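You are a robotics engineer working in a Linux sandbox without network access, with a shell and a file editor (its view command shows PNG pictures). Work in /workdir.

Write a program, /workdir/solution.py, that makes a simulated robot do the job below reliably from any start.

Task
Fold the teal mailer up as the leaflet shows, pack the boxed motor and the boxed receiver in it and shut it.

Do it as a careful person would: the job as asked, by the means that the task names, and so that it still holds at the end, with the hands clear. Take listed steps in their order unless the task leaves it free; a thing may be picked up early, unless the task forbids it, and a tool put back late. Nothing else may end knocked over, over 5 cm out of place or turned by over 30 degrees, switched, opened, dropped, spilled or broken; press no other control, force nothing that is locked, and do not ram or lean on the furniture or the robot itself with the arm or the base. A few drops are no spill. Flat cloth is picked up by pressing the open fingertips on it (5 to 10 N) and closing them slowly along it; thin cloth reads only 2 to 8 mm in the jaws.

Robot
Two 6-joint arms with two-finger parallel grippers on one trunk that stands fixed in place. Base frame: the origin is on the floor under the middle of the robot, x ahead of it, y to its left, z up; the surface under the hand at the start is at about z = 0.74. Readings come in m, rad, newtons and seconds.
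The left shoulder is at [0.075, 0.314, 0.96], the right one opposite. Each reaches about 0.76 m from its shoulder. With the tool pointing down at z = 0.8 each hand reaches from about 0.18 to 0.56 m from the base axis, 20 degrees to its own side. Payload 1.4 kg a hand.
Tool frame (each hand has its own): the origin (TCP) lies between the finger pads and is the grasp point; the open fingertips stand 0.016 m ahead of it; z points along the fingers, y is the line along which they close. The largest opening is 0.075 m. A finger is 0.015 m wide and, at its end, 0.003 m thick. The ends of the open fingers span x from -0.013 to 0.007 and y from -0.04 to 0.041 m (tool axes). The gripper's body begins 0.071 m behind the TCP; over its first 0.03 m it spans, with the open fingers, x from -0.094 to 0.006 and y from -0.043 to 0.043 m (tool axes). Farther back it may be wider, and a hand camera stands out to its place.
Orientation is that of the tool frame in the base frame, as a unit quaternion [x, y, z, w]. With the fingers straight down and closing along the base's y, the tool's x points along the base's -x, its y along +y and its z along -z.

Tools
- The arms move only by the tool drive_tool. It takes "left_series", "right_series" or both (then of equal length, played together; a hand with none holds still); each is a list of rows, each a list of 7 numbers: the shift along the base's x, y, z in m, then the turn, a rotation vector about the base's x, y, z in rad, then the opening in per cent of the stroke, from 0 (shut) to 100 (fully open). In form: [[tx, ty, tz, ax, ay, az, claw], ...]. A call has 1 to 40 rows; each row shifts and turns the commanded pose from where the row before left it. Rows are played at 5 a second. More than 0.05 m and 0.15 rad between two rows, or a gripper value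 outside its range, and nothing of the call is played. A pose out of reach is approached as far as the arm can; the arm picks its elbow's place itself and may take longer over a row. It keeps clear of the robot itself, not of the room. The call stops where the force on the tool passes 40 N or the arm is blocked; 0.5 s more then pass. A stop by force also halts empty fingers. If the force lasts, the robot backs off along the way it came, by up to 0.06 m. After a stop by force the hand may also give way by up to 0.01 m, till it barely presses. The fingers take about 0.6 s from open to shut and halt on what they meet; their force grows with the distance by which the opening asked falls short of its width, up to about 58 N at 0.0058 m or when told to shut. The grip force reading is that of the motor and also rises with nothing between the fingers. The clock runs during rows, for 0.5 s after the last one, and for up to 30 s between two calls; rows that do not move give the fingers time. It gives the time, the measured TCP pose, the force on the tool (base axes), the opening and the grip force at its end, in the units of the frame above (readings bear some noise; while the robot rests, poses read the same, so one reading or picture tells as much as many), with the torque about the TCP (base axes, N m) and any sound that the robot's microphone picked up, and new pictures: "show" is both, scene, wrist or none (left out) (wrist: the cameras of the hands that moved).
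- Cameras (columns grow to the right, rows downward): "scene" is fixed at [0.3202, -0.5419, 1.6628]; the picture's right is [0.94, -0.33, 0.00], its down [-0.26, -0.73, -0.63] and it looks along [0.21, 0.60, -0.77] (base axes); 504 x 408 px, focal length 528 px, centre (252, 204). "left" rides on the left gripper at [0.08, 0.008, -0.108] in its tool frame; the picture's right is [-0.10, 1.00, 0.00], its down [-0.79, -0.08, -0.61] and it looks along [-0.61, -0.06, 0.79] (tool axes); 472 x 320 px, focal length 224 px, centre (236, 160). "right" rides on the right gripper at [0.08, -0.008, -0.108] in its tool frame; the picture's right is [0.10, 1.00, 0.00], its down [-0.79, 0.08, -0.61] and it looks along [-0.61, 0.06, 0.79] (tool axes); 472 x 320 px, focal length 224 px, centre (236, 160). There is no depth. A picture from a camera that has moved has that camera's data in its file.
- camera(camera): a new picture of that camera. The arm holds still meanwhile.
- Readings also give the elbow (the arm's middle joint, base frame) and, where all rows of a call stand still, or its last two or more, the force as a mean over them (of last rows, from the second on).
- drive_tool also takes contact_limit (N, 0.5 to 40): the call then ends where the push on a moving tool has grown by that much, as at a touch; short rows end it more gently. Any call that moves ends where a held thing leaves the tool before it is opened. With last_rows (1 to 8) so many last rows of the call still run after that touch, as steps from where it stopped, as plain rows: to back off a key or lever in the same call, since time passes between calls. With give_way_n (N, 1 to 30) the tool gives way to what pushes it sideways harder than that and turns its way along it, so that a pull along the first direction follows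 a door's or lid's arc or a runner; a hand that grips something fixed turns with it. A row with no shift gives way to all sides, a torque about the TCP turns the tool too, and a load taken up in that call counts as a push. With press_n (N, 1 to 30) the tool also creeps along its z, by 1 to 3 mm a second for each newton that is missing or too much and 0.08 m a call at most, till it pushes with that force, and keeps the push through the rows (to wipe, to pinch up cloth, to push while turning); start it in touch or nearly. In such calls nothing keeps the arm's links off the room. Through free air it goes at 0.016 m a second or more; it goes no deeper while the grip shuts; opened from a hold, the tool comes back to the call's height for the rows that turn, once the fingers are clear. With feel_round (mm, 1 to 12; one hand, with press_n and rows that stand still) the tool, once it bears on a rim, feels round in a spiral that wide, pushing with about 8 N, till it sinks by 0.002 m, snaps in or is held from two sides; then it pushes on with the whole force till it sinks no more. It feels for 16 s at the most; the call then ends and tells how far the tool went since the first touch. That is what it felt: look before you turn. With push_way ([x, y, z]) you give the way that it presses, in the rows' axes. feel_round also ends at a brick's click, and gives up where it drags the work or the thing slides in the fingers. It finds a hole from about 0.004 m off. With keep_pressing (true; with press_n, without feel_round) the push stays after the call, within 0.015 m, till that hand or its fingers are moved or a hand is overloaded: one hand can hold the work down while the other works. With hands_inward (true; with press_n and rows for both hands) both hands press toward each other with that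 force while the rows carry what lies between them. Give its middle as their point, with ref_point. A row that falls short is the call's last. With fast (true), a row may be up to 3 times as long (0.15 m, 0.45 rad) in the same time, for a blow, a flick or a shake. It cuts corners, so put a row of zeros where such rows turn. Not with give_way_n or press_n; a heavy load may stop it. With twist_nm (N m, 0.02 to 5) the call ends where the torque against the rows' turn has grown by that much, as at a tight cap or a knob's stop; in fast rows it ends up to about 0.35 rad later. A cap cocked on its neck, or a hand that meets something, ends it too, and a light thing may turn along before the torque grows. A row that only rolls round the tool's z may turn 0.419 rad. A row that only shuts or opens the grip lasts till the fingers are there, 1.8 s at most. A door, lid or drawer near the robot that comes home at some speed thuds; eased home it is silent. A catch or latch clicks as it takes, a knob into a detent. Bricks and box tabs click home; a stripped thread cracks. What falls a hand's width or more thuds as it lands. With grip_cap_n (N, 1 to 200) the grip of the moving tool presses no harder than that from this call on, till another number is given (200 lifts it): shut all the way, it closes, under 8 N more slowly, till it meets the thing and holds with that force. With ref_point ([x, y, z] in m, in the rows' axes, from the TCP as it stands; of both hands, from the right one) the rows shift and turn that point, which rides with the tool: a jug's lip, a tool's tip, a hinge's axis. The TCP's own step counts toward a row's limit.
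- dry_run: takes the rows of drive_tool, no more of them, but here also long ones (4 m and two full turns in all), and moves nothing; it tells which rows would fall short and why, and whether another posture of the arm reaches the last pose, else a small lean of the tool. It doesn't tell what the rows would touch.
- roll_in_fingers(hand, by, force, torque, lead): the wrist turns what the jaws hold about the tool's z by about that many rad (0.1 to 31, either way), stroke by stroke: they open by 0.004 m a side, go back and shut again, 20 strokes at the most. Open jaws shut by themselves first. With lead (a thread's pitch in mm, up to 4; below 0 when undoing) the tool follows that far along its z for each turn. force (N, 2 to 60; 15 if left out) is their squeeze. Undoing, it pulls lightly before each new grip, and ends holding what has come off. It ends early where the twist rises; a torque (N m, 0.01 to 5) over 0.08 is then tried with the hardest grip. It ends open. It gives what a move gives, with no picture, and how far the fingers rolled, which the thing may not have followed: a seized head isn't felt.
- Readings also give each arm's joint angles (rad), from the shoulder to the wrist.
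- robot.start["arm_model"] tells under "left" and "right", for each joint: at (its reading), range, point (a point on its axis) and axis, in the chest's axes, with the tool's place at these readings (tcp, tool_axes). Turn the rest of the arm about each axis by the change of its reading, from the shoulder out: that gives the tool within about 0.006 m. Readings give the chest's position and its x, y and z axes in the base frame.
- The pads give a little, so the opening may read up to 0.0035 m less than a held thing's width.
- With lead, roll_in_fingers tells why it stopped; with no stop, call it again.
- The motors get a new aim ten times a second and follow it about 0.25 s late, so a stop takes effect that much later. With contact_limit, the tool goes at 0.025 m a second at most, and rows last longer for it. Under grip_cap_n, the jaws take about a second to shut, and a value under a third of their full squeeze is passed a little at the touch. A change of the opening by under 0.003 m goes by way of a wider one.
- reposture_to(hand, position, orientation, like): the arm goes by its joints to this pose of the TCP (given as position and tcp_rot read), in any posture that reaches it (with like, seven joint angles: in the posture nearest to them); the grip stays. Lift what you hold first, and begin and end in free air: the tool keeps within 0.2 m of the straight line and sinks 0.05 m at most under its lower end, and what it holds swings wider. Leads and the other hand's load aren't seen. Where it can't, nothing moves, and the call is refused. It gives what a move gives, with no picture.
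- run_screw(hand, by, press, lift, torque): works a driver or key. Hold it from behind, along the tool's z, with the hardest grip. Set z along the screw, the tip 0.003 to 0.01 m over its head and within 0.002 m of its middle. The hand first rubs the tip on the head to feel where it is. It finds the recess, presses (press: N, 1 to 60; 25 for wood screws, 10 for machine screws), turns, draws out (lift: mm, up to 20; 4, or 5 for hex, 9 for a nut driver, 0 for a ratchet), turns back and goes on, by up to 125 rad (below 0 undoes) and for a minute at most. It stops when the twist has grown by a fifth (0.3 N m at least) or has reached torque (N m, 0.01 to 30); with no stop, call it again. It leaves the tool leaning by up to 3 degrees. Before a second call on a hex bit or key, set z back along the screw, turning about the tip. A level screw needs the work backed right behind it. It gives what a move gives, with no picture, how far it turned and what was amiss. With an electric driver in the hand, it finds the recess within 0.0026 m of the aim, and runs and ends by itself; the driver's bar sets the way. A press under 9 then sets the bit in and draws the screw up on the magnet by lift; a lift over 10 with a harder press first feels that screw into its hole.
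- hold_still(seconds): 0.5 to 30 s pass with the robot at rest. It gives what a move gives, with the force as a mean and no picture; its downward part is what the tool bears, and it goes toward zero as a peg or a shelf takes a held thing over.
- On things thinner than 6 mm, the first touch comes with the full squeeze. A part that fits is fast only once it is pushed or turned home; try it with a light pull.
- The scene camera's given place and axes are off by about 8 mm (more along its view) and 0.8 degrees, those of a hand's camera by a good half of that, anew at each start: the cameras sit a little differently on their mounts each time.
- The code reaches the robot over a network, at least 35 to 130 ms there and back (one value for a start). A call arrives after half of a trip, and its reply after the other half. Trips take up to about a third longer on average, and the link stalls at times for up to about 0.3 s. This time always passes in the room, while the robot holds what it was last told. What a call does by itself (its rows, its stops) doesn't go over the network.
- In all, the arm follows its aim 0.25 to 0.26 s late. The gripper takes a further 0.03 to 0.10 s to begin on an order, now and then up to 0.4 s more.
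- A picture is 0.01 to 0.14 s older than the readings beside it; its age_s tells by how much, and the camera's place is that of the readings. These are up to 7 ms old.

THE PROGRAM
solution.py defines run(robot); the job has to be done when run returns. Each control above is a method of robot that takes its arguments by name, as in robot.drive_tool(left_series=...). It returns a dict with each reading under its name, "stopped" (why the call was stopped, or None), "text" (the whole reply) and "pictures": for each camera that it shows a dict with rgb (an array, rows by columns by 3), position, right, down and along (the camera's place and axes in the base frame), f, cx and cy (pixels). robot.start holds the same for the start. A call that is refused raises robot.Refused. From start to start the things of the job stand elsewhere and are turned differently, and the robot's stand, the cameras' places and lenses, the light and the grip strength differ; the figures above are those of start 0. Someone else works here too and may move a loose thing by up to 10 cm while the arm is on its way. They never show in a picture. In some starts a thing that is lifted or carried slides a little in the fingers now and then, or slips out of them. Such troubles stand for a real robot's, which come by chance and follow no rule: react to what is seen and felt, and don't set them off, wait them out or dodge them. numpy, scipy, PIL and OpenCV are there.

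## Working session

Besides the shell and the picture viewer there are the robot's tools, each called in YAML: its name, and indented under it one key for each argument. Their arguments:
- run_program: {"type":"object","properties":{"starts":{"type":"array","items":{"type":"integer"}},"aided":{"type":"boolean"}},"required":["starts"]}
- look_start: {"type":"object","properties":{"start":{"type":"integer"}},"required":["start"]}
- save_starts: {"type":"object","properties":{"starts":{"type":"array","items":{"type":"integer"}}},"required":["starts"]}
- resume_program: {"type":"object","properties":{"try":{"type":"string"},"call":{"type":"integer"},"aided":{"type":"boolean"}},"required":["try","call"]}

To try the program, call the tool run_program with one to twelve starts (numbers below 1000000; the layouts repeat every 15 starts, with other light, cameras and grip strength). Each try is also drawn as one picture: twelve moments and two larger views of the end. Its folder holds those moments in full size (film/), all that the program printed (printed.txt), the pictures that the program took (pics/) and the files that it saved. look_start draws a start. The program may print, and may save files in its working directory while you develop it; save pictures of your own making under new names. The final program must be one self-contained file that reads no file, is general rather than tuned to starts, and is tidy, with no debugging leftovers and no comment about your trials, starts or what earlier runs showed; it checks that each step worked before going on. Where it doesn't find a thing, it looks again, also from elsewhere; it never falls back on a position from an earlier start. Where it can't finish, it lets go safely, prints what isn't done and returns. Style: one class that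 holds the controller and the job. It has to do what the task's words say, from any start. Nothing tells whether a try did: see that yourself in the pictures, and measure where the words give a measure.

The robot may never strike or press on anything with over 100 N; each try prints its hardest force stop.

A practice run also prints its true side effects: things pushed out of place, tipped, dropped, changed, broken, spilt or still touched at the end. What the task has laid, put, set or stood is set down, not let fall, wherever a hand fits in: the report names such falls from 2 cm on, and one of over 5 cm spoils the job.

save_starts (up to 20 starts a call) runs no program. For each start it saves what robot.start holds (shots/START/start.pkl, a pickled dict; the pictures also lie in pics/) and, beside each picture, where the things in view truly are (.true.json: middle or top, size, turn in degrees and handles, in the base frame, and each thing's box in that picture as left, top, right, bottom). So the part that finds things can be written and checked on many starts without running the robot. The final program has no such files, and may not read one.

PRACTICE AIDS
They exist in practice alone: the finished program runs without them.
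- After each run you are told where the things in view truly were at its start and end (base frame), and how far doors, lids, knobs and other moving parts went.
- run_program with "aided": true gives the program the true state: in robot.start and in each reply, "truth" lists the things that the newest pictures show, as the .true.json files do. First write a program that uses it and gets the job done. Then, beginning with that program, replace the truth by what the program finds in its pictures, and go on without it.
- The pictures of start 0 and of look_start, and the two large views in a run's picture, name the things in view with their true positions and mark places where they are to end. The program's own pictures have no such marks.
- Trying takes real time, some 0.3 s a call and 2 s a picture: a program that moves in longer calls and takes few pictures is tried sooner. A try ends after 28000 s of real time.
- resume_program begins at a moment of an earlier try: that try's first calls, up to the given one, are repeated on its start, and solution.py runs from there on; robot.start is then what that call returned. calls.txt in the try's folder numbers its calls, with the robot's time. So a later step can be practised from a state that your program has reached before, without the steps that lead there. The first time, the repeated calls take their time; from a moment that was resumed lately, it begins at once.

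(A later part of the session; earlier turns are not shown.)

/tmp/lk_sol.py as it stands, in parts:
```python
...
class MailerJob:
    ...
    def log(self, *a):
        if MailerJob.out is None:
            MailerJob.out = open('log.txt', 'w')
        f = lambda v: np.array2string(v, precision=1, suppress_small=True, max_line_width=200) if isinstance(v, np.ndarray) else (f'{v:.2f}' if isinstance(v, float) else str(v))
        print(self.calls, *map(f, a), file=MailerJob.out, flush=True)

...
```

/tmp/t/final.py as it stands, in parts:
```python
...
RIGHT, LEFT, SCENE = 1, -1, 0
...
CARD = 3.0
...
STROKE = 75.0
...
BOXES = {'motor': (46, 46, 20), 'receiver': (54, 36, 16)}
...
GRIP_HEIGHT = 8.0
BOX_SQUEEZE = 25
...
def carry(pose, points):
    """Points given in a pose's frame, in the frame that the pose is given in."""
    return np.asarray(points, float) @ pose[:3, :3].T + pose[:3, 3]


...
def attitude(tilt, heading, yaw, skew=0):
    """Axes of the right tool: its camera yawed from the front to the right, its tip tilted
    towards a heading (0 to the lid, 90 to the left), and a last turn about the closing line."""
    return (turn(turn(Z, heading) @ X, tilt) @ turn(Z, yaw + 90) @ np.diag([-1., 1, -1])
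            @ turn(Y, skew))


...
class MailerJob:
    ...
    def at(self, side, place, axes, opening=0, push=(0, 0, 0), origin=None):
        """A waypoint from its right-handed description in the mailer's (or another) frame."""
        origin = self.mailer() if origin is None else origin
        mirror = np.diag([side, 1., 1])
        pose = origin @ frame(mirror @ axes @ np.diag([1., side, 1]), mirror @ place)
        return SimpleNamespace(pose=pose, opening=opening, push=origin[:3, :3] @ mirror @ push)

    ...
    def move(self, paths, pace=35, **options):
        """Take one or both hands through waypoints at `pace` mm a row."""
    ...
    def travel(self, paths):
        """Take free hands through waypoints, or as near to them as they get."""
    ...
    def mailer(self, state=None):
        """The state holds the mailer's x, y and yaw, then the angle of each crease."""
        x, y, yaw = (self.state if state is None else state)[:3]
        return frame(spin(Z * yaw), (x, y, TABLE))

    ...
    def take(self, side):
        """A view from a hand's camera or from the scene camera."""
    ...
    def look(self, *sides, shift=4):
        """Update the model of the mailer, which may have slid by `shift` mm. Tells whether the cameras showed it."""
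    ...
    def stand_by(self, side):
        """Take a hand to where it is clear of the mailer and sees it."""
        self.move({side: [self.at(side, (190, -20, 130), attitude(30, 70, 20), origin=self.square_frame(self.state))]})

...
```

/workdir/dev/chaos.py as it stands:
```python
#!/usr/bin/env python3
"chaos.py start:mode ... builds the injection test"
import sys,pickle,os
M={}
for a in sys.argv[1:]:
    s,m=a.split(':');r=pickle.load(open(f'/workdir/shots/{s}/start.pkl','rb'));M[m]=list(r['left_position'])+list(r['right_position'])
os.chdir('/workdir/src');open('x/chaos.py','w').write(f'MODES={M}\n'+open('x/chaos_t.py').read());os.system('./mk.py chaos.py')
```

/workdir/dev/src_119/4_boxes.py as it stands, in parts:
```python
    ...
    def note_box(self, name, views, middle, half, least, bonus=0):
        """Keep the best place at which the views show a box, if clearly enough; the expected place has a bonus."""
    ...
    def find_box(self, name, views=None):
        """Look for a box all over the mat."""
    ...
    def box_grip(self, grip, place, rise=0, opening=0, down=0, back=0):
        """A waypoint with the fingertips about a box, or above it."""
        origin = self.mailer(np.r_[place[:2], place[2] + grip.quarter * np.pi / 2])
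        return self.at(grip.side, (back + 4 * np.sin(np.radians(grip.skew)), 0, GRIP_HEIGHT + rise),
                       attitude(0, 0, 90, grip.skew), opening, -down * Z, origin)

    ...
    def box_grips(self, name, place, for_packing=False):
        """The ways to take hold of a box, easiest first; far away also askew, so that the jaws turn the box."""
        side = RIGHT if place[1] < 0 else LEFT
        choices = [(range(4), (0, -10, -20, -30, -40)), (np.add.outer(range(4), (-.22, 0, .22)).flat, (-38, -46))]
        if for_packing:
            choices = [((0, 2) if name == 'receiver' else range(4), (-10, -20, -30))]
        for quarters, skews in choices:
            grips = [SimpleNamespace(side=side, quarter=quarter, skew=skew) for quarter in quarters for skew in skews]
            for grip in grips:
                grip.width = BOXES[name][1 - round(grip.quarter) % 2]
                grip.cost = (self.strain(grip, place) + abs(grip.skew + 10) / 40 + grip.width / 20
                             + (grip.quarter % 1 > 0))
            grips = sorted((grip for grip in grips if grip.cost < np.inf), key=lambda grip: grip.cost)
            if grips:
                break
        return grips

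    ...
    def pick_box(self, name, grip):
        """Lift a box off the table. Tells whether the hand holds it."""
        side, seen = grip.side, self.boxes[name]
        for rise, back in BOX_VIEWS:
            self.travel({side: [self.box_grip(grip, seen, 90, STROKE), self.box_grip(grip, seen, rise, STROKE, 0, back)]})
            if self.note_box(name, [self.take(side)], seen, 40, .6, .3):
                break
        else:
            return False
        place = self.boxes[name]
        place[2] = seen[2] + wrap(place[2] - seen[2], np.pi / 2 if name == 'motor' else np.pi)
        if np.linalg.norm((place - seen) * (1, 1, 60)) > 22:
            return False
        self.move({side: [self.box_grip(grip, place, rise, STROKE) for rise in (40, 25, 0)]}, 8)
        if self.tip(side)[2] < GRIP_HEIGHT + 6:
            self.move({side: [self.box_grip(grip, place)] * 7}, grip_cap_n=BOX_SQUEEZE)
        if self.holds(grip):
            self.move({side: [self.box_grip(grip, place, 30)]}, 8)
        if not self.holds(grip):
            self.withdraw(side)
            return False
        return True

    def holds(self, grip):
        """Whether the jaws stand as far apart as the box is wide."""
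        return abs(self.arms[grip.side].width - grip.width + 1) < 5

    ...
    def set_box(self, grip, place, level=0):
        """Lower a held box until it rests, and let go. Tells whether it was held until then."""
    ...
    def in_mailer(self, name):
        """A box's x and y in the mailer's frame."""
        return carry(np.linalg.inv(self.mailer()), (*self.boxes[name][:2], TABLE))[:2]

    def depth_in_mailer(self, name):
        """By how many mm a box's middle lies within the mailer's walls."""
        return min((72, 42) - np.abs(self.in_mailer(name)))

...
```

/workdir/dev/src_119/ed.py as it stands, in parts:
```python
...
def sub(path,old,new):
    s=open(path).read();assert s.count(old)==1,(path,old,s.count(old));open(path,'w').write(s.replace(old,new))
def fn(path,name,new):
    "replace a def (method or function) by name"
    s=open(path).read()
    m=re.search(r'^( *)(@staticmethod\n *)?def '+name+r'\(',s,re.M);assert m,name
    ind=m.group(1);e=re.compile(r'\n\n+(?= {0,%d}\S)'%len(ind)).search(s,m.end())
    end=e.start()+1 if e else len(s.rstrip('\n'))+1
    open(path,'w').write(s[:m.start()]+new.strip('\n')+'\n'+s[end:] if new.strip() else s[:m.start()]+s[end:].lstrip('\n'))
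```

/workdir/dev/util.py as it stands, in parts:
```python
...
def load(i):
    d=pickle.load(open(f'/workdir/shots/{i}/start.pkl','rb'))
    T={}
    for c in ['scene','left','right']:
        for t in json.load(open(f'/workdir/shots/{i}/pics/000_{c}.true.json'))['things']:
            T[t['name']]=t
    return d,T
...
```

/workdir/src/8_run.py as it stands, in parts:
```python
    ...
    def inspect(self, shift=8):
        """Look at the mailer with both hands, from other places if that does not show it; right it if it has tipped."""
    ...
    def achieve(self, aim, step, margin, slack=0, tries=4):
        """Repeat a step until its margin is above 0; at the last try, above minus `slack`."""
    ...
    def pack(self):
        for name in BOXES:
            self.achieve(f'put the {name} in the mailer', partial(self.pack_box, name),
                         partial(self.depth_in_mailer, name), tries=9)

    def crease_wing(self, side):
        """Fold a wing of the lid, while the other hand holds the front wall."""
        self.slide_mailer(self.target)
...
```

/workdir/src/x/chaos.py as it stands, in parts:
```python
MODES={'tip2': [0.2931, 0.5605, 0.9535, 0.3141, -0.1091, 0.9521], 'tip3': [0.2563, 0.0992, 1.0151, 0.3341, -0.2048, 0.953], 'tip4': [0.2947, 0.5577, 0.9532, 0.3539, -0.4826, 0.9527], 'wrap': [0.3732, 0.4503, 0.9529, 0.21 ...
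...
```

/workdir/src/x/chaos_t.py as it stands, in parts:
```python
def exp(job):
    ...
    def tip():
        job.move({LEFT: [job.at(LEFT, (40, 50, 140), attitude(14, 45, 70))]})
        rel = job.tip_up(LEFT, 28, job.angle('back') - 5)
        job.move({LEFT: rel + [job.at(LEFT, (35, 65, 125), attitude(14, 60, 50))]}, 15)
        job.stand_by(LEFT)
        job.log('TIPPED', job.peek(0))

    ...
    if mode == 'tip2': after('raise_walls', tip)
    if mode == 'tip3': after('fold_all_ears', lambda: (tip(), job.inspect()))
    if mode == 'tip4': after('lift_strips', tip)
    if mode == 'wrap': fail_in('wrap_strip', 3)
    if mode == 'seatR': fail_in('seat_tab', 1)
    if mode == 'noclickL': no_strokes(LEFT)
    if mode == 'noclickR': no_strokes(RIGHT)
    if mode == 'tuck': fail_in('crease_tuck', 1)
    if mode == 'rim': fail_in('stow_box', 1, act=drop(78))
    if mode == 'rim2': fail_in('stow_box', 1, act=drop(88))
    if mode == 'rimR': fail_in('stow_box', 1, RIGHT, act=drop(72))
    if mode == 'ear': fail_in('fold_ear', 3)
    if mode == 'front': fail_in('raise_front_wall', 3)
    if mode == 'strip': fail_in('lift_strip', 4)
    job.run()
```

```bash
cd /workdir/src; cp -r /workdir/src /workdir/dev/src_121; python3 - <<'E'
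from ed import *
fn('4_boxes.py','stow_box','''    def slot(self, name):
        """A box's x and y in the mailer: in the half that the other box leaves, and clear of the lid's wings."""
        other, = set(BOXES) - {name}
        half = -self.in_mailer(other)[0] if self.depth_in_mailer(other) > 0 else self.in_mailer(name)[0]
        return np.array([np.copysign(55 - BOXES[name][0] / 2, half), 2])

    def slot_margin(self, name):
        """By how many mm a box lies near enough to its slot."""
        return min((9, 14) - np.abs(self.in_mailer(name) - self.slot(name)))

    def slot_place(self, name):
        return np.r_[carry(self.mailer(), (*self.slot(name), 0))[:2], self.state[2]]

    def stow_box(self, name, grip):
        """Carry the held box over the mailer and set it down in its slot."""
        side, square = grip.side, SimpleNamespace(**{**vars(grip), 'quarter': 0})
        beside = np.r_[carry(self.mailer(), side * 190 * X)[:2], self.state[2]]
        self.move({side: [self.box_grip(grip, self.boxes[name], 70), self.box_grip(square, beside, 85)]}, 20)
        if self.holds(grip):
            self.look(-side)
            self.move({side: [self.box_grip(square, self.slot_place(name), 85)]}, 20)
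        self.set_in_slot(name, square)

    def set_in_slot(self, name, grip):
        """Set the held box down in its slot, and see where it lies."""
        side, place = grip.side, self.slot_place(name)
        held = self.set_box(grip, place, CARD)
        self.move({side: [self.at(side, (side * self.slot(name)[0] - 25, 0, 115), attitude(0, 0, 90), STROKE)]})
        if held:
            self.boxes[name] = place
        seen = self.note_box(name, [self.take(side)], place, 40, .55)
        self.stand_by(side)
        if not held and not seen and self.depth_in_mailer(name) < 0:
            self.find_box(name)

    def reseat_box(self, name):
        """Take hold of a box that lies in the mailer beside its slot, and set it right."""
        place, side = self.boxes[name], RIGHT if self.in_mailer(name)[0] > 0 else LEFT
        quarter = round((self.state[2] - place[2]) / (np.pi / 2))
        grip = SimpleNamespace(side=side, quarter=quarter, skew=-25, width=BOXES[name][1 - quarter % 2])
        self.log('reseat', name, self.in_mailer(name))  #D
        self.move({side: [self.box_grip(grip, place, 85, grip.width + 11)]}, 20)
        self.move({side: [self.box_grip(grip, place, CARD, grip.width + 11)]}, 8)
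        if self.tip(side)[2] < GRIP_HEIGHT + CARD + 4:
            self.move({side: [self.box_grip(grip, place, CARD)] * 7}, grip_cap_n=BOX_SQUEEZE)
        else:
            self.move({side: [self.box_grip(grip, place, 40, grip.width + 11)]}, 8)
        self.set_in_slot(name, SimpleNamespace(**{**vars(grip), 'quarter': 0}))
        self.inspect()
''')
sub('4_boxes.py',"""            choices = [((0, 2) if name == 'receiver' else range(4), (-10, -20, -30))]
""","""            own_half = side * self.slot(name)[0] > 0
            choices = [((0, 2) if name == 'receiver' else range(4), (-10, -20, -30) if own_half else (-30,))]
""")
sub('4_boxes.py',"""            self.travel({side: [self.box_grip(grip, seen, 90, STROKE), self.box_grip(grip, seen, rise, STROKE, 0, back)]})
""","""            self.travel({side: [self.box_grip(grip, seen, 90, STROKE),
                                self.box_grip(grip, seen, rise, STROKE, back=back)]})
""")
sub('8_run.py',"""                         partial(self.depth_in_mailer, name), tries=9)
""","""                         partial(self.depth_in_mailer, name), tries=9)
            self.achieve(f'set the {name} clear of the walls', partial(self.reseat_box, name),
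                         partial(self.slot_margin, name), 15, 2)
""")
E
cat x/chaos_t.py; cat x/lib.py; cat ed.py
```

```text
def exp(job):
    me = np.r_[job.reading['left_position'], job.reading['right_position']]
    mode = min(MODES, key=lambda m: np.abs(me - MODES[m]).sum())
    job.log('INJECT', mode)
    MailerJob.mark = lambda self, name: self.log('MARK', name, 't=%.0f' % self.reading['time_s'])
    import inspect as ins

    def after(name, extra):
        old = getattr(job, name)
        def new(*a, **k):
            setattr(job, name, old)
            r = old(*a, **k); extra(); return r
        new.__name__ = name
        setattr(job, name, new)

    def tip():
        job.move({LEFT: [job.at(LEFT, (40, 50, 140), attitude(14, 45, 70))]})
        rel = job.tip_up(LEFT, 28, job.angle('back') - 5)
        job.move({LEFT: rel + [job.at(LEFT, (35, 65, 125), attitude(14, 60, 50))]}, 15)
        job.stand_by(LEFT)
        job.log('TIPPED', job.peek(0))

    def fail_in(func, n, side=None, act=None):
        move, st = job.move, {'n': 0}
        def new(*a, **k):
            r = move(*a, **k)
            f = ins.stack(0)[1]
            if f.function == func and (side is None or f.frame.f_locals.get('side') == side):
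                st['n'] += 1
                if st['n'] == n:
                    if act: act(f.frame.f_locals)
                    else: raise Failed('injected')
            return r
        job.move = new

    def no_strokes(which):
        old = job.seat_tab
        def new(side):
            keep = TAB_STROKES[:]
            if side == which:
                job.seat_tab = old; del TAB_STROKES[:]
            old(side); TAB_STROKES[:] = keep
        job.seat_tab = new

    def drop(x):
        def act(L):
            s = L['side']
            job.move({s: [job.box_grip(L['square'], L['inside'](s * x), 85)]}, 20)
            job.move({s: [job.here(s, opening=70)] * 4}); job.move({s: [job.here(s, opening=0)] * 5})
        return act

    if mode == 'tip2': after('raise_walls', tip)
    if mode == 'tip3': after('fold_all_ears', lambda: (tip(), job.inspect()))
    if mode == 'tip4': after('lift_strips', tip)
    if mode == 'wrap': fail_in('wrap_strip', 3)
    if mode == 'seatR': fail_in('seat_tab', 1)
    if mode == 'noclickL': no_strokes(LEFT)
    if mode == 'noclickR': no_strokes(RIGHT)
    if mode == 'tuck': fail_in('crease_tuck', 1)
    if mode == 'rim': fail_in('stow_box', 1, act=drop(78))
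    if mode == 'rim2': fail_in('stow_box', 1, act=drop(88))
    if mode == 'rimR': fail_in('stow_box', 1, RIGHT, act=drop(72))
    if mode == 'ear': fail_in('fold_ear', 3)
    if mode == 'front': fail_in('raise_front_wall', 3)
    if mode == 'strip': fail_in('lift_strip', 4)
    job.run()
def put(j,S,o,t,i):
    j.note(S,'outer',o);j.note(S,'top',t);j.note(S,'inner',i)

def err(self,side):
    arm=self.arms[side]
    return (self.true_pose(arm, arm.joints)[:3, 3] - arm.goal[:3, 3]) @ self.mailer()[:3, :3]*(side,1,1)

def curl(self, side, y=-21, axes=attitude(9.5,90,-12,-24), opening=45, f=3):
    lower = axes[:, 1] * -np.sign(axes[2, 1]) * (opening / 2 + 1.25)
    offset = X * self.ahead(axes, X, 1) + Z * self.ahead(axes, Z, 1) - lower
    def go(pace, *steps):
        path = []
        for angles, gap, rise, inward, up in steps:
            put(self,side,*angles)
            path.append(self.at(side, carry(self.lie(side,'inner'), (200,y,0)) + offset + gap * X + rise * Z, axes, opening, up * Z - inward * X))
        self.move({side: path}, pace)
        return err(self,side)
    F=(0,0,0)
    for k in range(5):
        go(35, (F, 12, 35, 0, 0), (F, 7, 6, 0, 0))
        self.look(side)
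        go(4, (F, 7, 0, 0, 0), (F, 7, 0, 0, -3))
        go(3, (F, 0, 0, 2.5, -3), (F, 0, 0, 4.8, -2.5))
        go(4, (F, 0, 0, f, -1), (F, 0, 0, f, 0),((3,1,1),0,0,f,.3),((6,6,6),0,0,f,.3),((10,10,9),0,0,f,0),((16,12,11),0,0,f,-.4))
        self.log(self.peek(-side))
        go(5,((25,11,10),0,0,2.6,-.7),((36,9,8),0,0,2,-.8))
        self.log(self.peek(-side))
        go(10,((22,3,3),0,0,1,0),((17,0,0),5,0,0,0),((17,0,0),20,15,0,0))
        self.look(side)
        if self.true_angles(0)['outer',side]+self.true_angles(0)['top',side]>7: break

def twist(j,S,y=-12,depth=40,skew=-20):
    def wp(o,t,i,opening=0,back=0,push=(0,0,0),lift=0):
        put(j,S,o,t,i);E=carry(j.lie(S,'inner'),(200,y,1.5));phi=max(42,o+t+i)
        A=attitude(90-phi,90,0,skew);along=turn(Y,-phi)@X;up=turn(Y,-phi)@Z
        tip=E-(depth-back)*along+up*lift
        return j.at(S,tip,A,opening,push)
    G=(30,6,6);w=26
    def under(opening,dy):
        return j.shifted(S,wp(8,1,1,opening,depth-21,lift=opening/2-1.5),(0,dy-y,0))
    p=j.shifted(S,under(72,5),(80,0,30));put(j,S,0,0,0)
    j.move({S:[p]});j.look(S)
    j.move({-S:[j.at(-S,(40,30,110),attitude(25,55,60))]})
    release=j.tip_up(-S,28,j.angle('back')-5)
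    j.move({S:[j.shifted(S,under(72,5),(30,0,2)),under(72,5)]},12);j.log('under',j.peek(S))
    j.move({-S:release},12);j.log('released',j.peek(S))
    j.move({S:[under(w,dy) for w,dy in ((62,5),(52,3),(42,-2),(32,-6))]},12);j.log('lowered',j.peek(S))
    H=attitude(40,85,10);arc=lambda a:carry(np.linalg.inv(j.mailer())@j.tipped(44.5,-a),(28,-6,9))
    j.move({-S:[j.at(-S,(60,10,110),attitude(35,80,10)),j.at(-S,arc(30)-H[:,2]*35,H)]})
    j.move({-S:[j.at(-S,arc(a),H) for a in (30,20,10,0)]+[j.at(-S,(28,-6,6),H,push=-16*Z)]},6);j.log('pinned',j.peek(-S))
    j.move({S:[wp(18,4,4,w,depth-22,lift=10),wp(*G,w,depth-24,lift=9),wp(*G,w,lift=6),wp(*G,10),wp(*G,0),wp(*G,0)]},5);j.log('pinched',j.peek(-S));assert j.arms[S].width>1
    C=lambda o,c,p:-c*turn(Y,-o)@X+p*turn(Y,-o)@Z
    j.move({S:[wp(35,14,13,push=C(35,5,0)),wp(40,35,12,push=C(40,4,.3))]},6);j.log('top',j.peek(-S))
    j.move({S:[wp(25,70,9,push=C(25,1,0)),wp(3,97,8,push=C(3,0,-1))]},8);j.log('top',j.peek(-S))
    j.move({S:[wp(0,55,2,push=(0,0,-2))]},12)
    j.move({S:[wp(0,45,14,push=(5,0,-20)),wp(0,5,60,push=(4,0,-21))]},6);j.log('pressed',j.peek(-S))
    j.move({S:[wp(0,3,75,push=(0,0,-18)),wp(0,3,90,push=(0,0,-16))]},8);j.log('twisted',j.peek(-S))
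    j.move({S:[wp(0,40,55)]+[wp(o,(106-o)/2,(106-o)/2,push=C(o,0,o/40)) for o in (20,40,60,80,100)]},12);j.log('outer',j.peek(-S))
    j.move({S:[wp(75,14,14),wp(50,25,25),wp(50,25,25,30),wp(50,25,25,30),wp(50,25,25,30,depth+10)]},12)
    put(j,S,48,25,25)

def P(p,tag):
    p.peek=tag;return p

def fork(j,S,o,T,b=30,gap=0,y=0,opening=None,down=0):
    put(j,S,o,T/2,T/2)
    I,O=j.lie(S,'inner'),j.lie(S,'outer')
    tilt=min(np.interp(o+T,(40,110),(48,55)),180-o-T/2)
    A=attitude(tilt,90,0,-np.interp(o+T,(100,200),(20,30)))
    U=carry(I,(147.1+b,y,-gap-np.interp(o+T,(100,150,200),(6,3,0))))
    c=turn(Y,tilt)@X
    span=(carry(O,(100,0,0))-U)@O[:3,2]/(c@O[:3,2]) if T>=90 else 49
    push=-O[:3,0]*58/(b*np.sin(np.radians(T))+4)*np.interp(T,(50,65,100,140),(0,1,1,.2))
    push=push*(T<150)+O[:3,2]*np.interp(o,(55,80),(0,1.5))*(T>150)-down*Z
    return j.at(S,U+c*span/2,A,span-np.interp(T,(100,150),(0,1.5)) if opening is None else opening,push)

def roll(j,S):
    o0,t0,i0=[j.angle((n,S)) for n in ('outer','top','inner')];f=partial(fork,j,S);p=f(o0,t0+i0,gap=4)
    j.move({S:[j.shifted(S,p,(45,0,35)),j.shifted(S,p,(20,0,0))]});j.move({S:[p]},6)
    j.steer(S,[f(60,62),P(f(66,80),80),P(f(62,100),100),f(60,120)])
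    for o,T in ((58,140),(58,160),(58,180)): j.move({S:[f(o,T,26)]},6);j.log(T,j.peek(-S))
    for o in (58,75,92): j.move({S:[f(o,180,24,opening=6)]},6);j.log(o,j.peek(-S))
    j.move({S:[f(90,180,24,opening=20)]*3},6);j.log('open',j.peek(-S))
    j.move({S:[j.here(S,opening=40)]*3+[j.here(S,(0,0,70),40)]},10);j.log('free',j.peek(-S,S));put(j,S,85,90,90)
import re
def sub(path,old,new):
    s=open(path).read();assert s.count(old)==1,(path,old,s.count(old));open(path,'w').write(s.replace(old,new))
def fn(path,name,new):
    "replace a def (method or function) by name"
    s=open(path).read()
    m=re.search(r'^( *)(@staticmethod\n *)?def '+name+r'\(',s,re.M);assert m,name
    ind=m.group(1);e=re.compile(r'\n\n+(?= {0,%d}\S)'%len(ind)).search(s,m.end())
    end=e.start()+1 if e else len(s.rstrip('\n'))+1
    open(path,'w').write(s[:m.start()]+new.strip('\n')+'\n'+s[end:] if new.strip() else s[:m.start()]+s[end:].lstrip('\n'))
```

```bash
cd /workdir/src; python3 - <<'E'
from ed import *
sub('8_run.py',"partial(self.slot_margin, name), 15, 2)","partial(self.slot_margin, name), 20, 2)")
sub('x/chaos_t.py',"    job.log('INJECT', mode)\n","    if np.abs(me - MODES[mode]).sum() > .002: mode = 'none'\n    job.log('INJECT', mode)\n")
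sub('x/chaos_t.py',"    if mode == 'tip2'","""    def misplace(which, x, y, yaw):
        old = job.set_in_slot
        def new(name, grip):
            if name == which:
                job.set_in_slot = old
                job.slot_place = lambda n: np.r_[carry(job.mailer(), (x, y, 0))[:2], job.state[2] + np.radians(yaw)]
                job.move({grip.side: [job.box_grip(grip, job.slot_place(name), 85)]}, 20)
                old(name, grip); del job.slot_place
            else: old(name, grip)
        job.set_in_slot = new

    if mode == 'offM': misplace('motor', -45, -3, 8)
    if mode == 'offR': misplace('receiver', 40, -4, 0)
    if mode == 'inM': misplace('motor', 10, 2, 0)
    if mode == 'tip2'""")
E
python3 ../dev/chaos.py 210:offM 211:offR 212:inM; python3 - <<'E'
import pickle
for s in range(210,220):
    r=pickle.load(open(f'/workdir/shots/{s}/start.pkl','rb'));print(s,r['left_position'],r['right_position'])
r=pickle.load(open(f'/workdir/shots/225/start.pkl','rb'));print(r['left_position'],r['right_position'])
E
OUT=/tmp/t/final.py ./mk.py final; python3 ../dev/lint.py /tmp/t/final.py | grep -v unused; awk 'length>120{print FILENAME": "FNR": "length}' /tmp/t/final.py
```

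```text
210 [0.2337, 0.4883, 1.0171] [0.2832, -0.4299, 0.9936]
211 [0.3084, 0.1316, 0.9985] [0.3325, -0.2125, 0.9523]
212 [0.3016, 0.5525, 0.9531] [0.2796, -0.439, 0.9867]
213 [0.314, 0.1187, 0.9525] [0.2524, -0.478, 0.9819]
214 [0.2928, 0.4164, 1.0095] [0.3267, -0.2202, 0.9789]
215 [0.2931, 0.5614, 0.9522] [0.313, -0.1174, 0.9519]
216 [0.3222, 0.0837, 0.9539] [0.2435, -0.4899, 0.9829]
217 [0.2953, 0.5582, 0.9531] [0.2844, -0.4328, 0.9909]
218 [0.3456, 0.1928, 0.9532] [0.3208, -0.085, 0.9533]
219 [0.2696, 0.0504, 0.9938] [0.2637, -0.5836, 0.9534]
[0.368, 0.2009, 0.9524] [0.2846, -0.431, 0.991]
```

run_program:
  starts: [210,211,212,139,142,143,144,145,146,147]
  aided: true

```text
start 210: the program ran to its end; ended at 950 s after 483 calls; force stops 0; side effects: none; picture: runs/122_start210/film.png
truly, at the start (base frame, m): teal mailer middle [0.445, 0.081, 0.741], turned -65.0 degrees; boxed motor middle [0.509, 0.268, 0.75], turned 137.0 degrees; teal mailer inside top [0.449, 0.082, 0.743], turned -65.0 degrees; boxed receiver middle [0.626, -0.143, 0.748], turned 17.0 degrees; red thumb nut middle [0.366, -0.403, 0.747], turned -90.0 degrees; red thumb nut middle [0.366, -0.455, 0.747], turned -90.0 degrees; guard post middle [0.44, -0.415, 0.784], turned -90.0 degrees; guard post middle [0.44, -0.46, 0.784], turned -90.0 degrees; guard post middle [0.44, -0.505, 0.784], turned -90.0 degrees; brass spacer block middle [0.366, -0.535, 0.746], turned -87.0 degrees; pink drone battery middle [0.37, 0.52, 0.753], turned -93.0 degrees; stubby aerial middle [0.368, 0.61, 0.761], turned -90.0 degrees; purple thumb nut middle [0.368, 0.663, 0.748], turned -90.0 degrees; load cell middle [0.366, -0.696, 0.753], turned -90.0 degrees; yellow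 push-on propeller middle [0.498, 0.508, 0.748], turned -39.0 degrees; guard ring middle [0.584, -0.467, 0.748], turned 0.0 degrees
truly, at the end (base frame, m): teal mailer middle [0.32, 0.001, 0.741], turned -87.0 degrees; boxed motor middle [0.318, 0.035, 0.753], turned 3.0 degrees; teal mailer inside top [0.324, 0.001, 0.743], turned -87.0 degrees; boxed receiver middle [0.316, -0.028, 0.751], turned 94.0 degrees; teal mailer right lid wing middle [0.381, -0.07, 0.844], turned to 86.9 degrees (shut 90.0, open 0.0); teal mailer left lid wing middle [0.375, 0.074, 0.844], turned to 94.8 degrees (shut 90.0, open 0.0); teal mailer tuck flap middle [0.402, 0.004, 0.894], turned to 61.9 degrees (shut 90.0, open 0.0); teal mailer right wall top middle [0.324, -0.079, 0.799], turned to 83.5 degrees (shut 90.0, open 0.0); teal mailer lid middle [0.396, 0.004, 0.835], turned to -16.8 degrees (shut 90.0, open 0.0); teal mailer right back ear middle [0.355, -0.078, 0.772], turned to 89.2 degrees (shut 90.0, open 0.0); teal mailer left wall top middle [0.316, 0.081, 0.799], turned to 85.0 degrees (shut 90.0, open 0.0); teal mailer left back ear middle [0.348, 0.082, 0.772], turned to 89.2 degrees (shut 90.0, open 0.0); teal mailer right outer wall middle [0.324, -0.083, 0.77], turned to 89.4 degrees (shut 90.0, open 0.0); teal mailer right inner wall middle [0.323, -0.076, 0.772], turned to 95.7 degrees (shut 90.0, open 0.0); teal mailer left outer wall middle [0.316, 0.084, 0.77], turned to 89.4 degrees (shut 90.0, open 0.0); teal mailer left inner wall middle [0.317, 0.077, 0.771], turned to 94.3 degrees (shut 90.0, open 0.0)
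truly, parts that move: teal mailer left front ear turns from 90 (shut) to 0 (open) degrees: 0 at the start, -5.1 to 154.3 on the way, 89.2 at the end; teal mailer left inner wall turns from 90 (shut) to 0 (open) degrees: -0 at the start, -0 to 111.6 on the way, 94.3 at the end; teal mailer left wall top turns from 90 (shut) to 0 (open) degrees: -0 at the start, -0 to 87.9 on the way, 85 at the end; teal mailer left outer wall turns from 90 (shut) to 0 (open) degrees: 0 at the start, 0 to 91.9 on the way, 89.4 at the end; teal mailer front wall turns from 90 (shut) to 0 (open) degrees: -0 at the start, -0 to 137.2 on the way, 78.8 at the end; teal mailer left back ear turns from 90 (shut) to 0 (open) degrees: 0 at the start, 0 to 147.7 on the way, 89.2 at the end; teal mailer right front ear turns from 90 (shut) to 0 (open) degrees: -0 at the start, -5.1 to 158.8 on the way, 89.2 at the end; teal mailer back wall turns from 90 (shut) to 0 (open) degrees: -0 at the start, -0 to 98.8 on the way, 78.6 at the end
Stopped: could not stand the lid upright. Not done: fold the wings and the tuck flap; shut the lid; square the mailer

start 211: the program ran to its end; ended at 1043 s after 531 calls; force stops 0; side effects: none; picture: runs/122_start211/film.png
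truly, at the start (base frame, m): teal mailer middle [0.394, -0.004, 0.741], turned -110.0 degrees; boxed motor middle [0.531, 0.111, 0.75], turned 156.0 degrees; teal mailer inside top [0.398, -0.006, 0.743], turned -110.0 degrees; boxed receiver middle [0.397, -0.266, 0.748], turned -132.0 degrees; teal mailer right inner wall middle [0.335, -0.169, 0.741], turned to -0.0 degrees (shut 90.0, open 0.0); teal mailer right wall top middle [0.346, -0.14, 0.741], turned to -0.0 degrees (shut 90.0, open 0.0); teal mailer right outer wall middle [0.356, -0.11, 0.741], turned to -0.0 degrees (shut 90.0, open 0.0); teal mailer right back ear middle [0.428, -0.122, 0.741], turned to 0.0 degrees (shut 90.0, open 0.0); teal mailer right front ear middle [0.294, -0.074, 0.741], turned to -0.0 degrees (shut 90.0, open 0.0); teal mailer left front ear middle [0.36, 0.113, 0.741], turned to -0.0 degrees (shut 90.0, open 0.0); teal mailer right lid wing middle [0.498, -0.14, 0.741], turned to 0.0 degrees (shut 90.0, open 0.0); teal mailer front wall middle [0.326, 0.02, 0.741], turned to 0.0 degrees (shut 90.0, open 0.0); teal mailer left outer wall middle [0.432, 0.101, 0.741], turned to -0.0 degrees (shut 90.0, open 0.0); teal mailer left wall top middle [0.443, 0.131, 0.741], turned to -0.0 degrees (shut 90.0, open 0.0); teal mailer left inner wall middle [0.453, 0.16, 0.741], turned to -0.0 degrees (shut 90.0, open 0.0); teal mailer back wall middle [0.463, -0.029, 0.741], turned to -0.0 degrees (shut 90.0, open 0.0)
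truly, at the end (base frame, m): teal mailer right wall top middle [0.414, -0.087, 0.799], turned to 87.9 degrees (shut 90.0, open 0.0); teal mailer left wall top middle [0.405, 0.073, 0.799], turned to 88.3 degrees (shut 90.0, open 0.0); teal mailer right lid wing middle [0.417, -0.078, 0.777], turned to 91.1 degrees (shut 90.0, open 0.0); teal mailer right outer wall middle [0.414, -0.09, 0.77], turned to 89.5 degrees (shut 90.0, open 0.0); teal mailer left lid wing middle [0.409, 0.064, 0.777], turned to 93.2 degrees (shut 90.0, open 0.0); teal mailer right inner wall middle [0.414, -0.083, 0.771], turned to 91.4 degrees (shut 90.0, open 0.0); teal mailer left outer wall middle [0.404, 0.077, 0.77], turned to 89.5 degrees (shut 90.0, open 0.0); teal mailer left inner wall middle [0.405, 0.069, 0.771], turned to 91.0 degrees (shut 90.0, open 0.0); teal mailer lid middle [0.412, -0.007, 0.797], turned to 92.4 degrees (shut 90.0, open 0.0); teal mailer back wall middle [0.454, -0.004, 0.77], turned to 89.1 degrees (shut 90.0, open 0.0); teal mailer front wall middle [0.366, -0.01, 0.77], turned to 91.3 degrees (shut 90.0, open 0.0); yellow push-on propeller middle [0.448, 0.408, 0.748], turned -39.0 degrees; yellow push-on propeller middle [0.574, 0.412, 0.748], turned -8.0 degrees; leaflet middle [0.761, -0.017, 0.873], turned -98.0 degrees; pink drone battery middle [0.32, 0.42, 0.753], turned -93.0 degrees; guard post middle [0.39, -0.515, 0.784], turned -90.0 degrees
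truly, parts that move: teal mailer right inner wall turns from 90 (shut) to 0 (open) degrees: -0 at the start, -0 to 105.8 on the way, 91.4 at the end; teal mailer right wall top turns from 90 (shut) to 0 (open) degrees: -0 at the start, -0 to 91.1 on the way, 87.9 at the end; teal mailer right outer wall turns from 90 (shut) to 0 (open) degrees: -0 at the start, -0.1 to 90.5 on the way, 89.5 at the end; teal mailer right back ear turns from 90 (shut) to 0 (open) degrees: 0 at the start, 0 to 147.5 on the way, 89.2 at the end; teal mailer right front ear turns from 90 (shut) to 0 (open) degrees: -0 at the start, -7.4 to 156.6 on the way, 89.4 at the end; teal mailer left front ear turns from 90 (shut) to 0 (open) degrees: -0 at the start, -7.4 to 152.4 on the way, 89.3 at the end; teal mailer right lid wing turns from 90 (shut) to 0 (open) degrees: 0 at the start, 0 to 157.1 on the way, 91.1 at the end; teal mailer front wall turns from 90 (shut) to 0 (open) degrees: 0 at the start, 0 to 138.4 on the way, 91.3 at the end
The mailer is folded, packed and shut.

start 212: the program ran to its end; ended at 1041 s after 531 calls; force stops 0; side effects: none; picture: runs/122_start212/film.png
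truly, at the start (base frame, m): teal mailer middle [0.474, 0.051, 0.741], turned -51.0 degrees; boxed motor middle [0.395, 0.311, 0.75], turned 159.0 degrees; teal mailer inside top [0.477, 0.054, 0.743], turned -51.0 degrees; boxed receiver middle [0.536, -0.211, 0.748], turned 97.0 degrees; pink drone battery middle [0.42, 0.57, 0.753], turned -93.0 degrees; stubby aerial middle [0.418, 0.66, 0.761], turned -90.0 degrees; red thumb nut middle [0.416, -0.405, 0.747], turned -90.0 degrees; brass spacer block middle [0.416, -0.485, 0.746], turned -87.0 degrees; purple thumb nut middle [0.418, 0.713, 0.748], turned -90.0 degrees; red thumb nut middle [0.416, -0.353, 0.747], turned -90.0 degrees; guard post middle [0.49, -0.455, 0.784], turned -90.0 degrees; guard post middle [0.49, -0.41, 0.784], turned -90.0 degrees; guard post middle [0.49, -0.365, 0.784], turned -90.0 degrees; yellow push-on propeller middle [0.548, 0.558, 0.748], turned -39.0 degrees; load cell middle [0.416, -0.646, 0.753], turned -90.0 degrees; red push-on propeller middle [0.548, 0.683, 0.748], turned -70.0 degrees
truly, at the end (base frame, m): teal mailer right wall top middle [0.4, -0.081, 0.799], turned to 87.0 degrees (shut 90.0, open 0.0); teal mailer left wall top middle [0.371, 0.077, 0.799], turned to 86.3 degrees (shut 90.0, open 0.0); teal mailer right outer wall middle [0.401, -0.084, 0.77], turned to 89.5 degrees (shut 90.0, open 0.0); teal mailer right lid wing middle [0.403, -0.073, 0.776], turned to 88.9 degrees (shut 90.0, open 0.0); teal mailer right inner wall middle [0.4, -0.077, 0.771], turned to 92.3 degrees (shut 90.0, open 0.0); teal mailer left lid wing middle [0.376, 0.07, 0.776], turned to 89.4 degrees (shut 90.0, open 0.0); teal mailer left outer wall middle [0.37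, 0.08, 0.77], turned to 89.5 degrees (shut 90.0, open 0.0); teal mailer left inner wall middle [0.372, 0.073, 0.771], turned to 93.0 degrees (shut 90.0, open 0.0); teal mailer lid middle [0.388, -0.002, 0.796], turned to 93.4 degrees (shut 90.0, open 0.0); teal mailer back wall middle [0.43, 0.006, 0.77], turned to 89.2 degrees (shut 90.0, open 0.0); teal mailer front wall middle [0.343, -0.01, 0.77], turned to 91.3 degrees (shut 90.0, open 0.0); red thumb nut middle [0.416, -0.353, 0.747], turned -90.0 degrees; red thumb nut middle [0.416, -0.405, 0.747], turned -90.0 degrees; guard ring middle [0.634, -0.417, 0.748], turned 0.0 degrees; brass spacer block middle [0.416, -0.485, 0.746], turned -87.0 degrees; pink drone battery middle [0.42, 0.57, 0.753], turned -93.0 degrees
truly, parts that move: teal mailer left inner wall turns from 90 (shut) to 0 (open) degrees: -0 at the start, -0 to 110.2 on the way, 93 at the end; teal mailer left wall top turns from 90 (shut) to 0 (open) degrees: -0 at the start, -0 to 90.3 on the way, 86.3 at the end; teal mailer left outer wall turns from 90 (shut) to 0 (open) degrees: -0 at the start, -0 to 91.2 on the way, 89.5 at the end; teal mailer left front ear turns from 90 (shut) to 0 (open) degrees: -0 at the start, -6.8 to 158.8 on the way, 89.4 at the end; teal mailer left back ear turns from 90 (shut) to 0 (open) degrees: 0 at the start, 0 to 149.5 on the way, 89.3 at the end; teal mailer right front ear turns from 90 (shut) to 0 (open) degrees: -0 at the start, -6.8 to 159.5 on the way, 89.4 at the end; teal mailer front wall turns from 90 (shut) to 0 (open) degrees: 0 at the start, 0 to 138 on the way, 91.3 at the end; teal mailer left lid wing turns from 90 (shut) to 0 (open) degrees: 0 at the start, 0 to 151.3 on the way, 89.4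 at the end
The mailer is folded, packed and shut.

start 139: the program ran to its end; ended at 1044 s after 598 calls; force stops 0; side effects: none; picture: runs/122_start139/film.png
truly, at the start (base frame, m): teal mailer middle [0.492, -0.094, 0.741], turned -33.0 degrees; boxed motor middle [0.445, 0.208, 0.75], turned -13.0 degrees; teal mailer inside top [0.494, -0.091, 0.743], turned -33.0 degrees; boxed receiver middle [0.5, -0.455, 0.748], turned -90.0 degrees; red thumb nut middle [0.366, -0.553, 0.747], turned -90.0 degrees; red thumb nut middle [0.366, -0.605, 0.747], turned -90.0 degrees; teal mailer left inner wall middle [0.346, 0.002, 0.741], turned to -0.0 degrees (shut 90.0, open 0.0); guard post middle [0.44, -0.565, 0.784], turned -90.0 degrees; guard post middle [0.44, -0.61, 0.784], turned -90.0 degrees; teal mailer left wall top middle [0.372, -0.015, 0.741], turned to -0.0 degrees (shut 90.0, open 0.0); brass spacer block middle [0.366, -0.685, 0.746], turned -87.0 degrees; guard post middle [0.44, -0.655, 0.784], turned -90.0 degrees; teal mailer left outer wall middle [0.398, -0.032, 0.741], turned to -0.0 degrees (shut 90.0, open 0.0); teal mailer left back ear middle [0.449, 0.02, 0.741], turned to 0.0 degrees (shut 90.0, open 0.0); teal mailer left front ear middle [0.37, -0.099, 0.741], turned to -0.0 degrees (shut 90.0, open 0.0); teal mailer left lid wing middle [0.494, 0.077, 0.741], turned to 0.0 degrees (shut 90.0, open 0.0)
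truly, at the end (base frame, m): teal mailer middle [0.425, -0.001, 0.741], turned -89.0 degrees; boxed motor middle [0.422, 0.031, 0.753], turned 2.0 degrees; teal mailer inside top [0.429, -0.001, 0.743], turned -89.0 degrees; boxed receiver middle [0.474, -0.436, 0.748], turned -92.0 degrees; teal mailer left lid wing middle [0.5, 0.093, 0.834], turned to 0.0 degrees (shut 90.0, open 0.0); teal mailer left wall top middle [0.423, 0.079, 0.799], turned to 84.6 degrees (shut 90.0, open 0.0); teal mailer right wall top middle [0.427, -0.082, 0.799], turned to 83.4 degrees (shut 90.0, open 0.0); teal mailer right lid wing middle [0.504, -0.092, 0.834], turned to 0.0 degrees (shut 90.0, open 0.0); teal mailer left outer wall middle [0.423, 0.082, 0.77], turned to 89.4 degrees (shut 90.0, open 0.0); teal mailer right front ear middle [0.396, -0.082, 0.771], turned to 89.2 degrees (shut 90.0, open 0.0); teal mailer left front ear middle [0.392, 0.078, 0.771], turned to 89.2 degrees (shut 90.0, open 0.0); teal mailer right outer wall middle [0.427, -0.085, 0.77], turned to 89.4 degrees (shut 90.0, open 0.0); teal mailer left inner wall middle [0.423, 0.075, 0.771], turned to 94.6 degrees (shut 90.0, open 0.0); teal mailer right inner wall middle [0.427, -0.078, 0.772], turned to 95.8 degrees (shut 90.0, open 0.0); teal mailer left back ear middle [0.454, 0.079, 0.771], turned to 89.2 degrees (shut 90.0, open 0.0); teal mailer right back ear middle [0.457, -0.081, 0.771], turned to 89.2 degrees (shut 90.0, open 0.0)
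truly, parts that move: teal mailer left inner wall turns from 90 (shut) to 0 (open) degrees: -0 at the start, -0 to 108.5 on the way, 94.6 at the end; teal mailer left wall top turns from 90 (shut) to 0 (open) degrees: -0 at the start, -0 to 84.7 on the way, 84.6 at the end; teal mailer left outer wall turns from 90 (shut) to 0 (open) degrees: -0 at the start, -0 to 92.6 on the way, 89.4 at the end; teal mailer left back ear turns from 90 (shut) to 0 (open) degrees: 0 at the start, 0 to 145.8 on the way, 89.2 at the end; teal mailer left front ear turns from 90 (shut) to 0 (open) degrees: -0 at the start, -3.2 to 157 on the way, 89.2 at the end; teal mailer left lid wing turns from 90 (shut) to 0 (open) degrees: 0 at the start, 0 to 0 on the way, 0 at the end; teal mailer front wall turns from 90 (shut) to 0 (open) degrees: 0 at the start, 0 to 136.1 on the way, 79.2 at the end; teal mailer right front ear turns from 90 (shut) to 0 (open) degrees: -0 at the start, -3.2 to 161.5 on the way, 89.2 at the end
While trying to put the receiver in the mailer: the right hand cannot reach its place.
While trying to put the receiver in the mailer: the right hand cannot reach its place.
While trying to put the receiver in the mailer: the right hand cannot reach its place.
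While trying to put the receiver in the mailer: the right hand cannot reach its place.
While trying to put the receiver in the mailer: the right hand cannot reach its place.
While trying to put the receiver in the mailer: the right hand cannot reach its place.
While trying to put the receiver in the mailer: the right hand cannot reach its place.
While trying to put the receiver in the mailer: the right hand cannot reach its place.
While trying to put the receiver in the mailer: the right hand cannot reach its place.
Stopped: could not put the receiver in the mailer. Not done: pack the boxes; fold the wings and the tuck flap; shut the lid; square the mailer

start 142: the program ran to its end; ended at 1029 s after 494 calls; force stops 0; side effects: none; picture: runs/122_start142/film.png
truly, at the start (base frame, m): teal mailer middle [0.314, 0.066, 0.741], turned -102.0 degrees; boxed motor middle [0.53, 0.301, 0.75], turned -30.0 degrees; teal mailer inside top [0.317, 0.065, 0.743], turned -102.0 degrees; boxed receiver middle [0.543, -0.215, 0.748], turned -90.0 degrees; guard post middle [0.34, -0.415, 0.784], turned -90.0 degrees; guard post middle [0.34, -0.46, 0.784], turned -90.0 degrees; guard post middle [0.34, -0.505, 0.784], turned -90.0 degrees; pink drone battery middle [0.27, 0.52, 0.753], turned -93.0 degrees; red thumb nut middle [0.266, -0.455, 0.747], turned -90.0 degrees; red thumb nut middle [0.266, -0.403, 0.747], turned -90.0 degrees; stubby aerial middle [0.268, 0.61, 0.761], turned -90.0 degrees; brass spacer block middle [0.266, -0.535, 0.746], turned -87.0 degrees; yellow push-on propeller middle [0.398, 0.508, 0.748], turned -39.0 degrees; purple thumb nut middle [0.268, 0.663, 0.748], turned -90.0 degrees; guard ring middle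 [0.484, -0.467, 0.748], turned 0.0 degrees; red push-on propeller middle [0.398, 0.633, 0.748], turned -70.0 degrees
truly, at the end (base frame, m): teal mailer right wall top middle [0.404, -0.078, 0.799], turned to 87.9 degrees (shut 90.0, open 0.0); teal mailer left wall top middle [0.375, 0.08, 0.799], turned to 87.0 degrees (shut 90.0, open 0.0); teal mailer right outer wall middle [0.405, -0.081, 0.77], turned to 89.5 degrees (shut 90.0, open 0.0); teal mailer right lid wing middle [0.406, -0.068, 0.776], turned to 94.0 degrees (shut 90.0, open 0.0); teal mailer right inner wall middle [0.403, -0.074, 0.771], turned to 91.4 degrees (shut 90.0, open 0.0); teal mailer left lid wing middle [0.38, 0.072, 0.776], turned to 90.1 degrees (shut 90.0, open 0.0); teal mailer left outer wall middle [0.374, 0.083, 0.77], turned to 89.5 degrees (shut 90.0, open 0.0); teal mailer left inner wall middle [0.375, 0.076, 0.771], turned to 92.3 degrees (shut 90.0, open 0.0); teal mailer lid middle [0.392, 0.001, 0.797], turned to 93.4 degrees (shut 90.0, open 0.0); teal mailer back wall middle [0.433, 0.009, 0.77], turned to 89.2 degrees (shut 90.0, open 0.0); teal mailer front wall middle [0.346, -0.007, 0.77], turned to 91.3 degrees (shut 90.0, open 0.0); leaflet middle [0.738, 0.112, 0.873], turned -87.0 degrees; guard post middle [0.34, -0.415, 0.784], turned -90.0 degrees; guard ring middle [0.484, -0.467, 0.748], turned 0.0 degrees; guard post middle [0.34, -0.46, 0.784], turned -90.0 degrees; red thumb nut middle [0.266, -0.403, 0.747], turned -90.0 degrees
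truly, parts that move: teal mailer left front ear turns from 90 (shut) to 0 (open) degrees: -0 at the start, -9.3 to 157.2 on the way, 89.4 at the end; teal mailer left outer wall turns from 90 (shut) to 0 (open) degrees: -0 at the start, -0 to 90.8 on the way, 89.5 at the end; teal mailer left wall top turns from 90 (shut) to 0 (open) degrees: -0 at the start, -0 to 91.5 on the way, 87 at the end; teal mailer left inner wall turns from 90 (shut) to 0 (open) degrees: -0 at the start, -0 to 111.5 on the way, 92.3 at the end; teal mailer right inner wall turns from 90 (shut) to 0 (open) degrees: -0 at the start, -0 to 108.9 on the way, 91.4 at the end; teal mailer left back ear turns from 90 (shut) to 0 (open) degrees: 0 at the start, 0 to 144.1 on the way, 89.3 at the end; teal mailer right wall top turns from 90 (shut) to 0 (open) degrees: -0 at the start, -0 to 93.5 on the way, 87.9 at the end; teal mailer front wall turns from 90 (shut) to 0 (open) degrees: 0 at the start, 0 to 139.2 on the way, 91.3 at the end
The mailer is folded, packed and shut.

start 143: the program ran to its end; ended at 1086 s after 556 calls; force stops 0; side effects: none; picture: runs/122_start143/film.png
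truly, at the start (base frame, m): teal mailer middle [0.392, 0.039, 0.741], turned 8.0 degrees; boxed motor middle [0.281, 0.302, 0.75], turned -62.0 degrees; teal mailer inside top [0.392, 0.043, 0.743], turned 8.0 degrees; boxed receiver middle [0.402, -0.234, 0.748], turned -151.0 degrees; teal mailer lid middle [0.372, 0.182, 0.741], turned to -0.0 degrees (shut 90.0, open 0.0); teal mailer left front ear middle [0.304, -0.046, 0.741], turned to -0.0 degrees (shut 90.0, open 0.0); teal mailer tuck flap middle [0.363, 0.249, 0.741], turned to -0.0 degrees (shut 90.0, open 0.0); teal mailer left lid wing middle [0.281, 0.169, 0.741], turned to 0.0 degrees (shut 90.0, open 0.0); teal mailer front wall middle [0.402, -0.033, 0.741], turned to 0.0 degrees (shut 90.0, open 0.0); teal mailer back wall middle [0.382, 0.111, 0.741], turned to -0.0 degrees (shut 90.0, open 0.0); teal mailer left outer wall middle [0.281, 0.023, 0.741], turned to -0.0 degrees (shut 90.0, open 0.0); teal mailer left wall top middle [0.25, 0.019, 0.741], turned to -0.0 degrees (shut 90.0, open 0.0); teal mailer right lid wing middle [0.464, 0.194, 0.741], turned to 0.0 degrees (shut 90.0, open 0.0); teal mailer left back ear middle [0.284, 0.096, 0.741], turned to 0.0 degrees (shut 90.0, open 0.0); teal mailer left inner wall middle [0.219, 0.015, 0.741], turned to -0.0 degrees (shut 90.0, open 0.0); teal mailer right back ear middle [0.48, 0.123, 0.741], turned to 0.0 degrees (shut 90.0, open 0.0)
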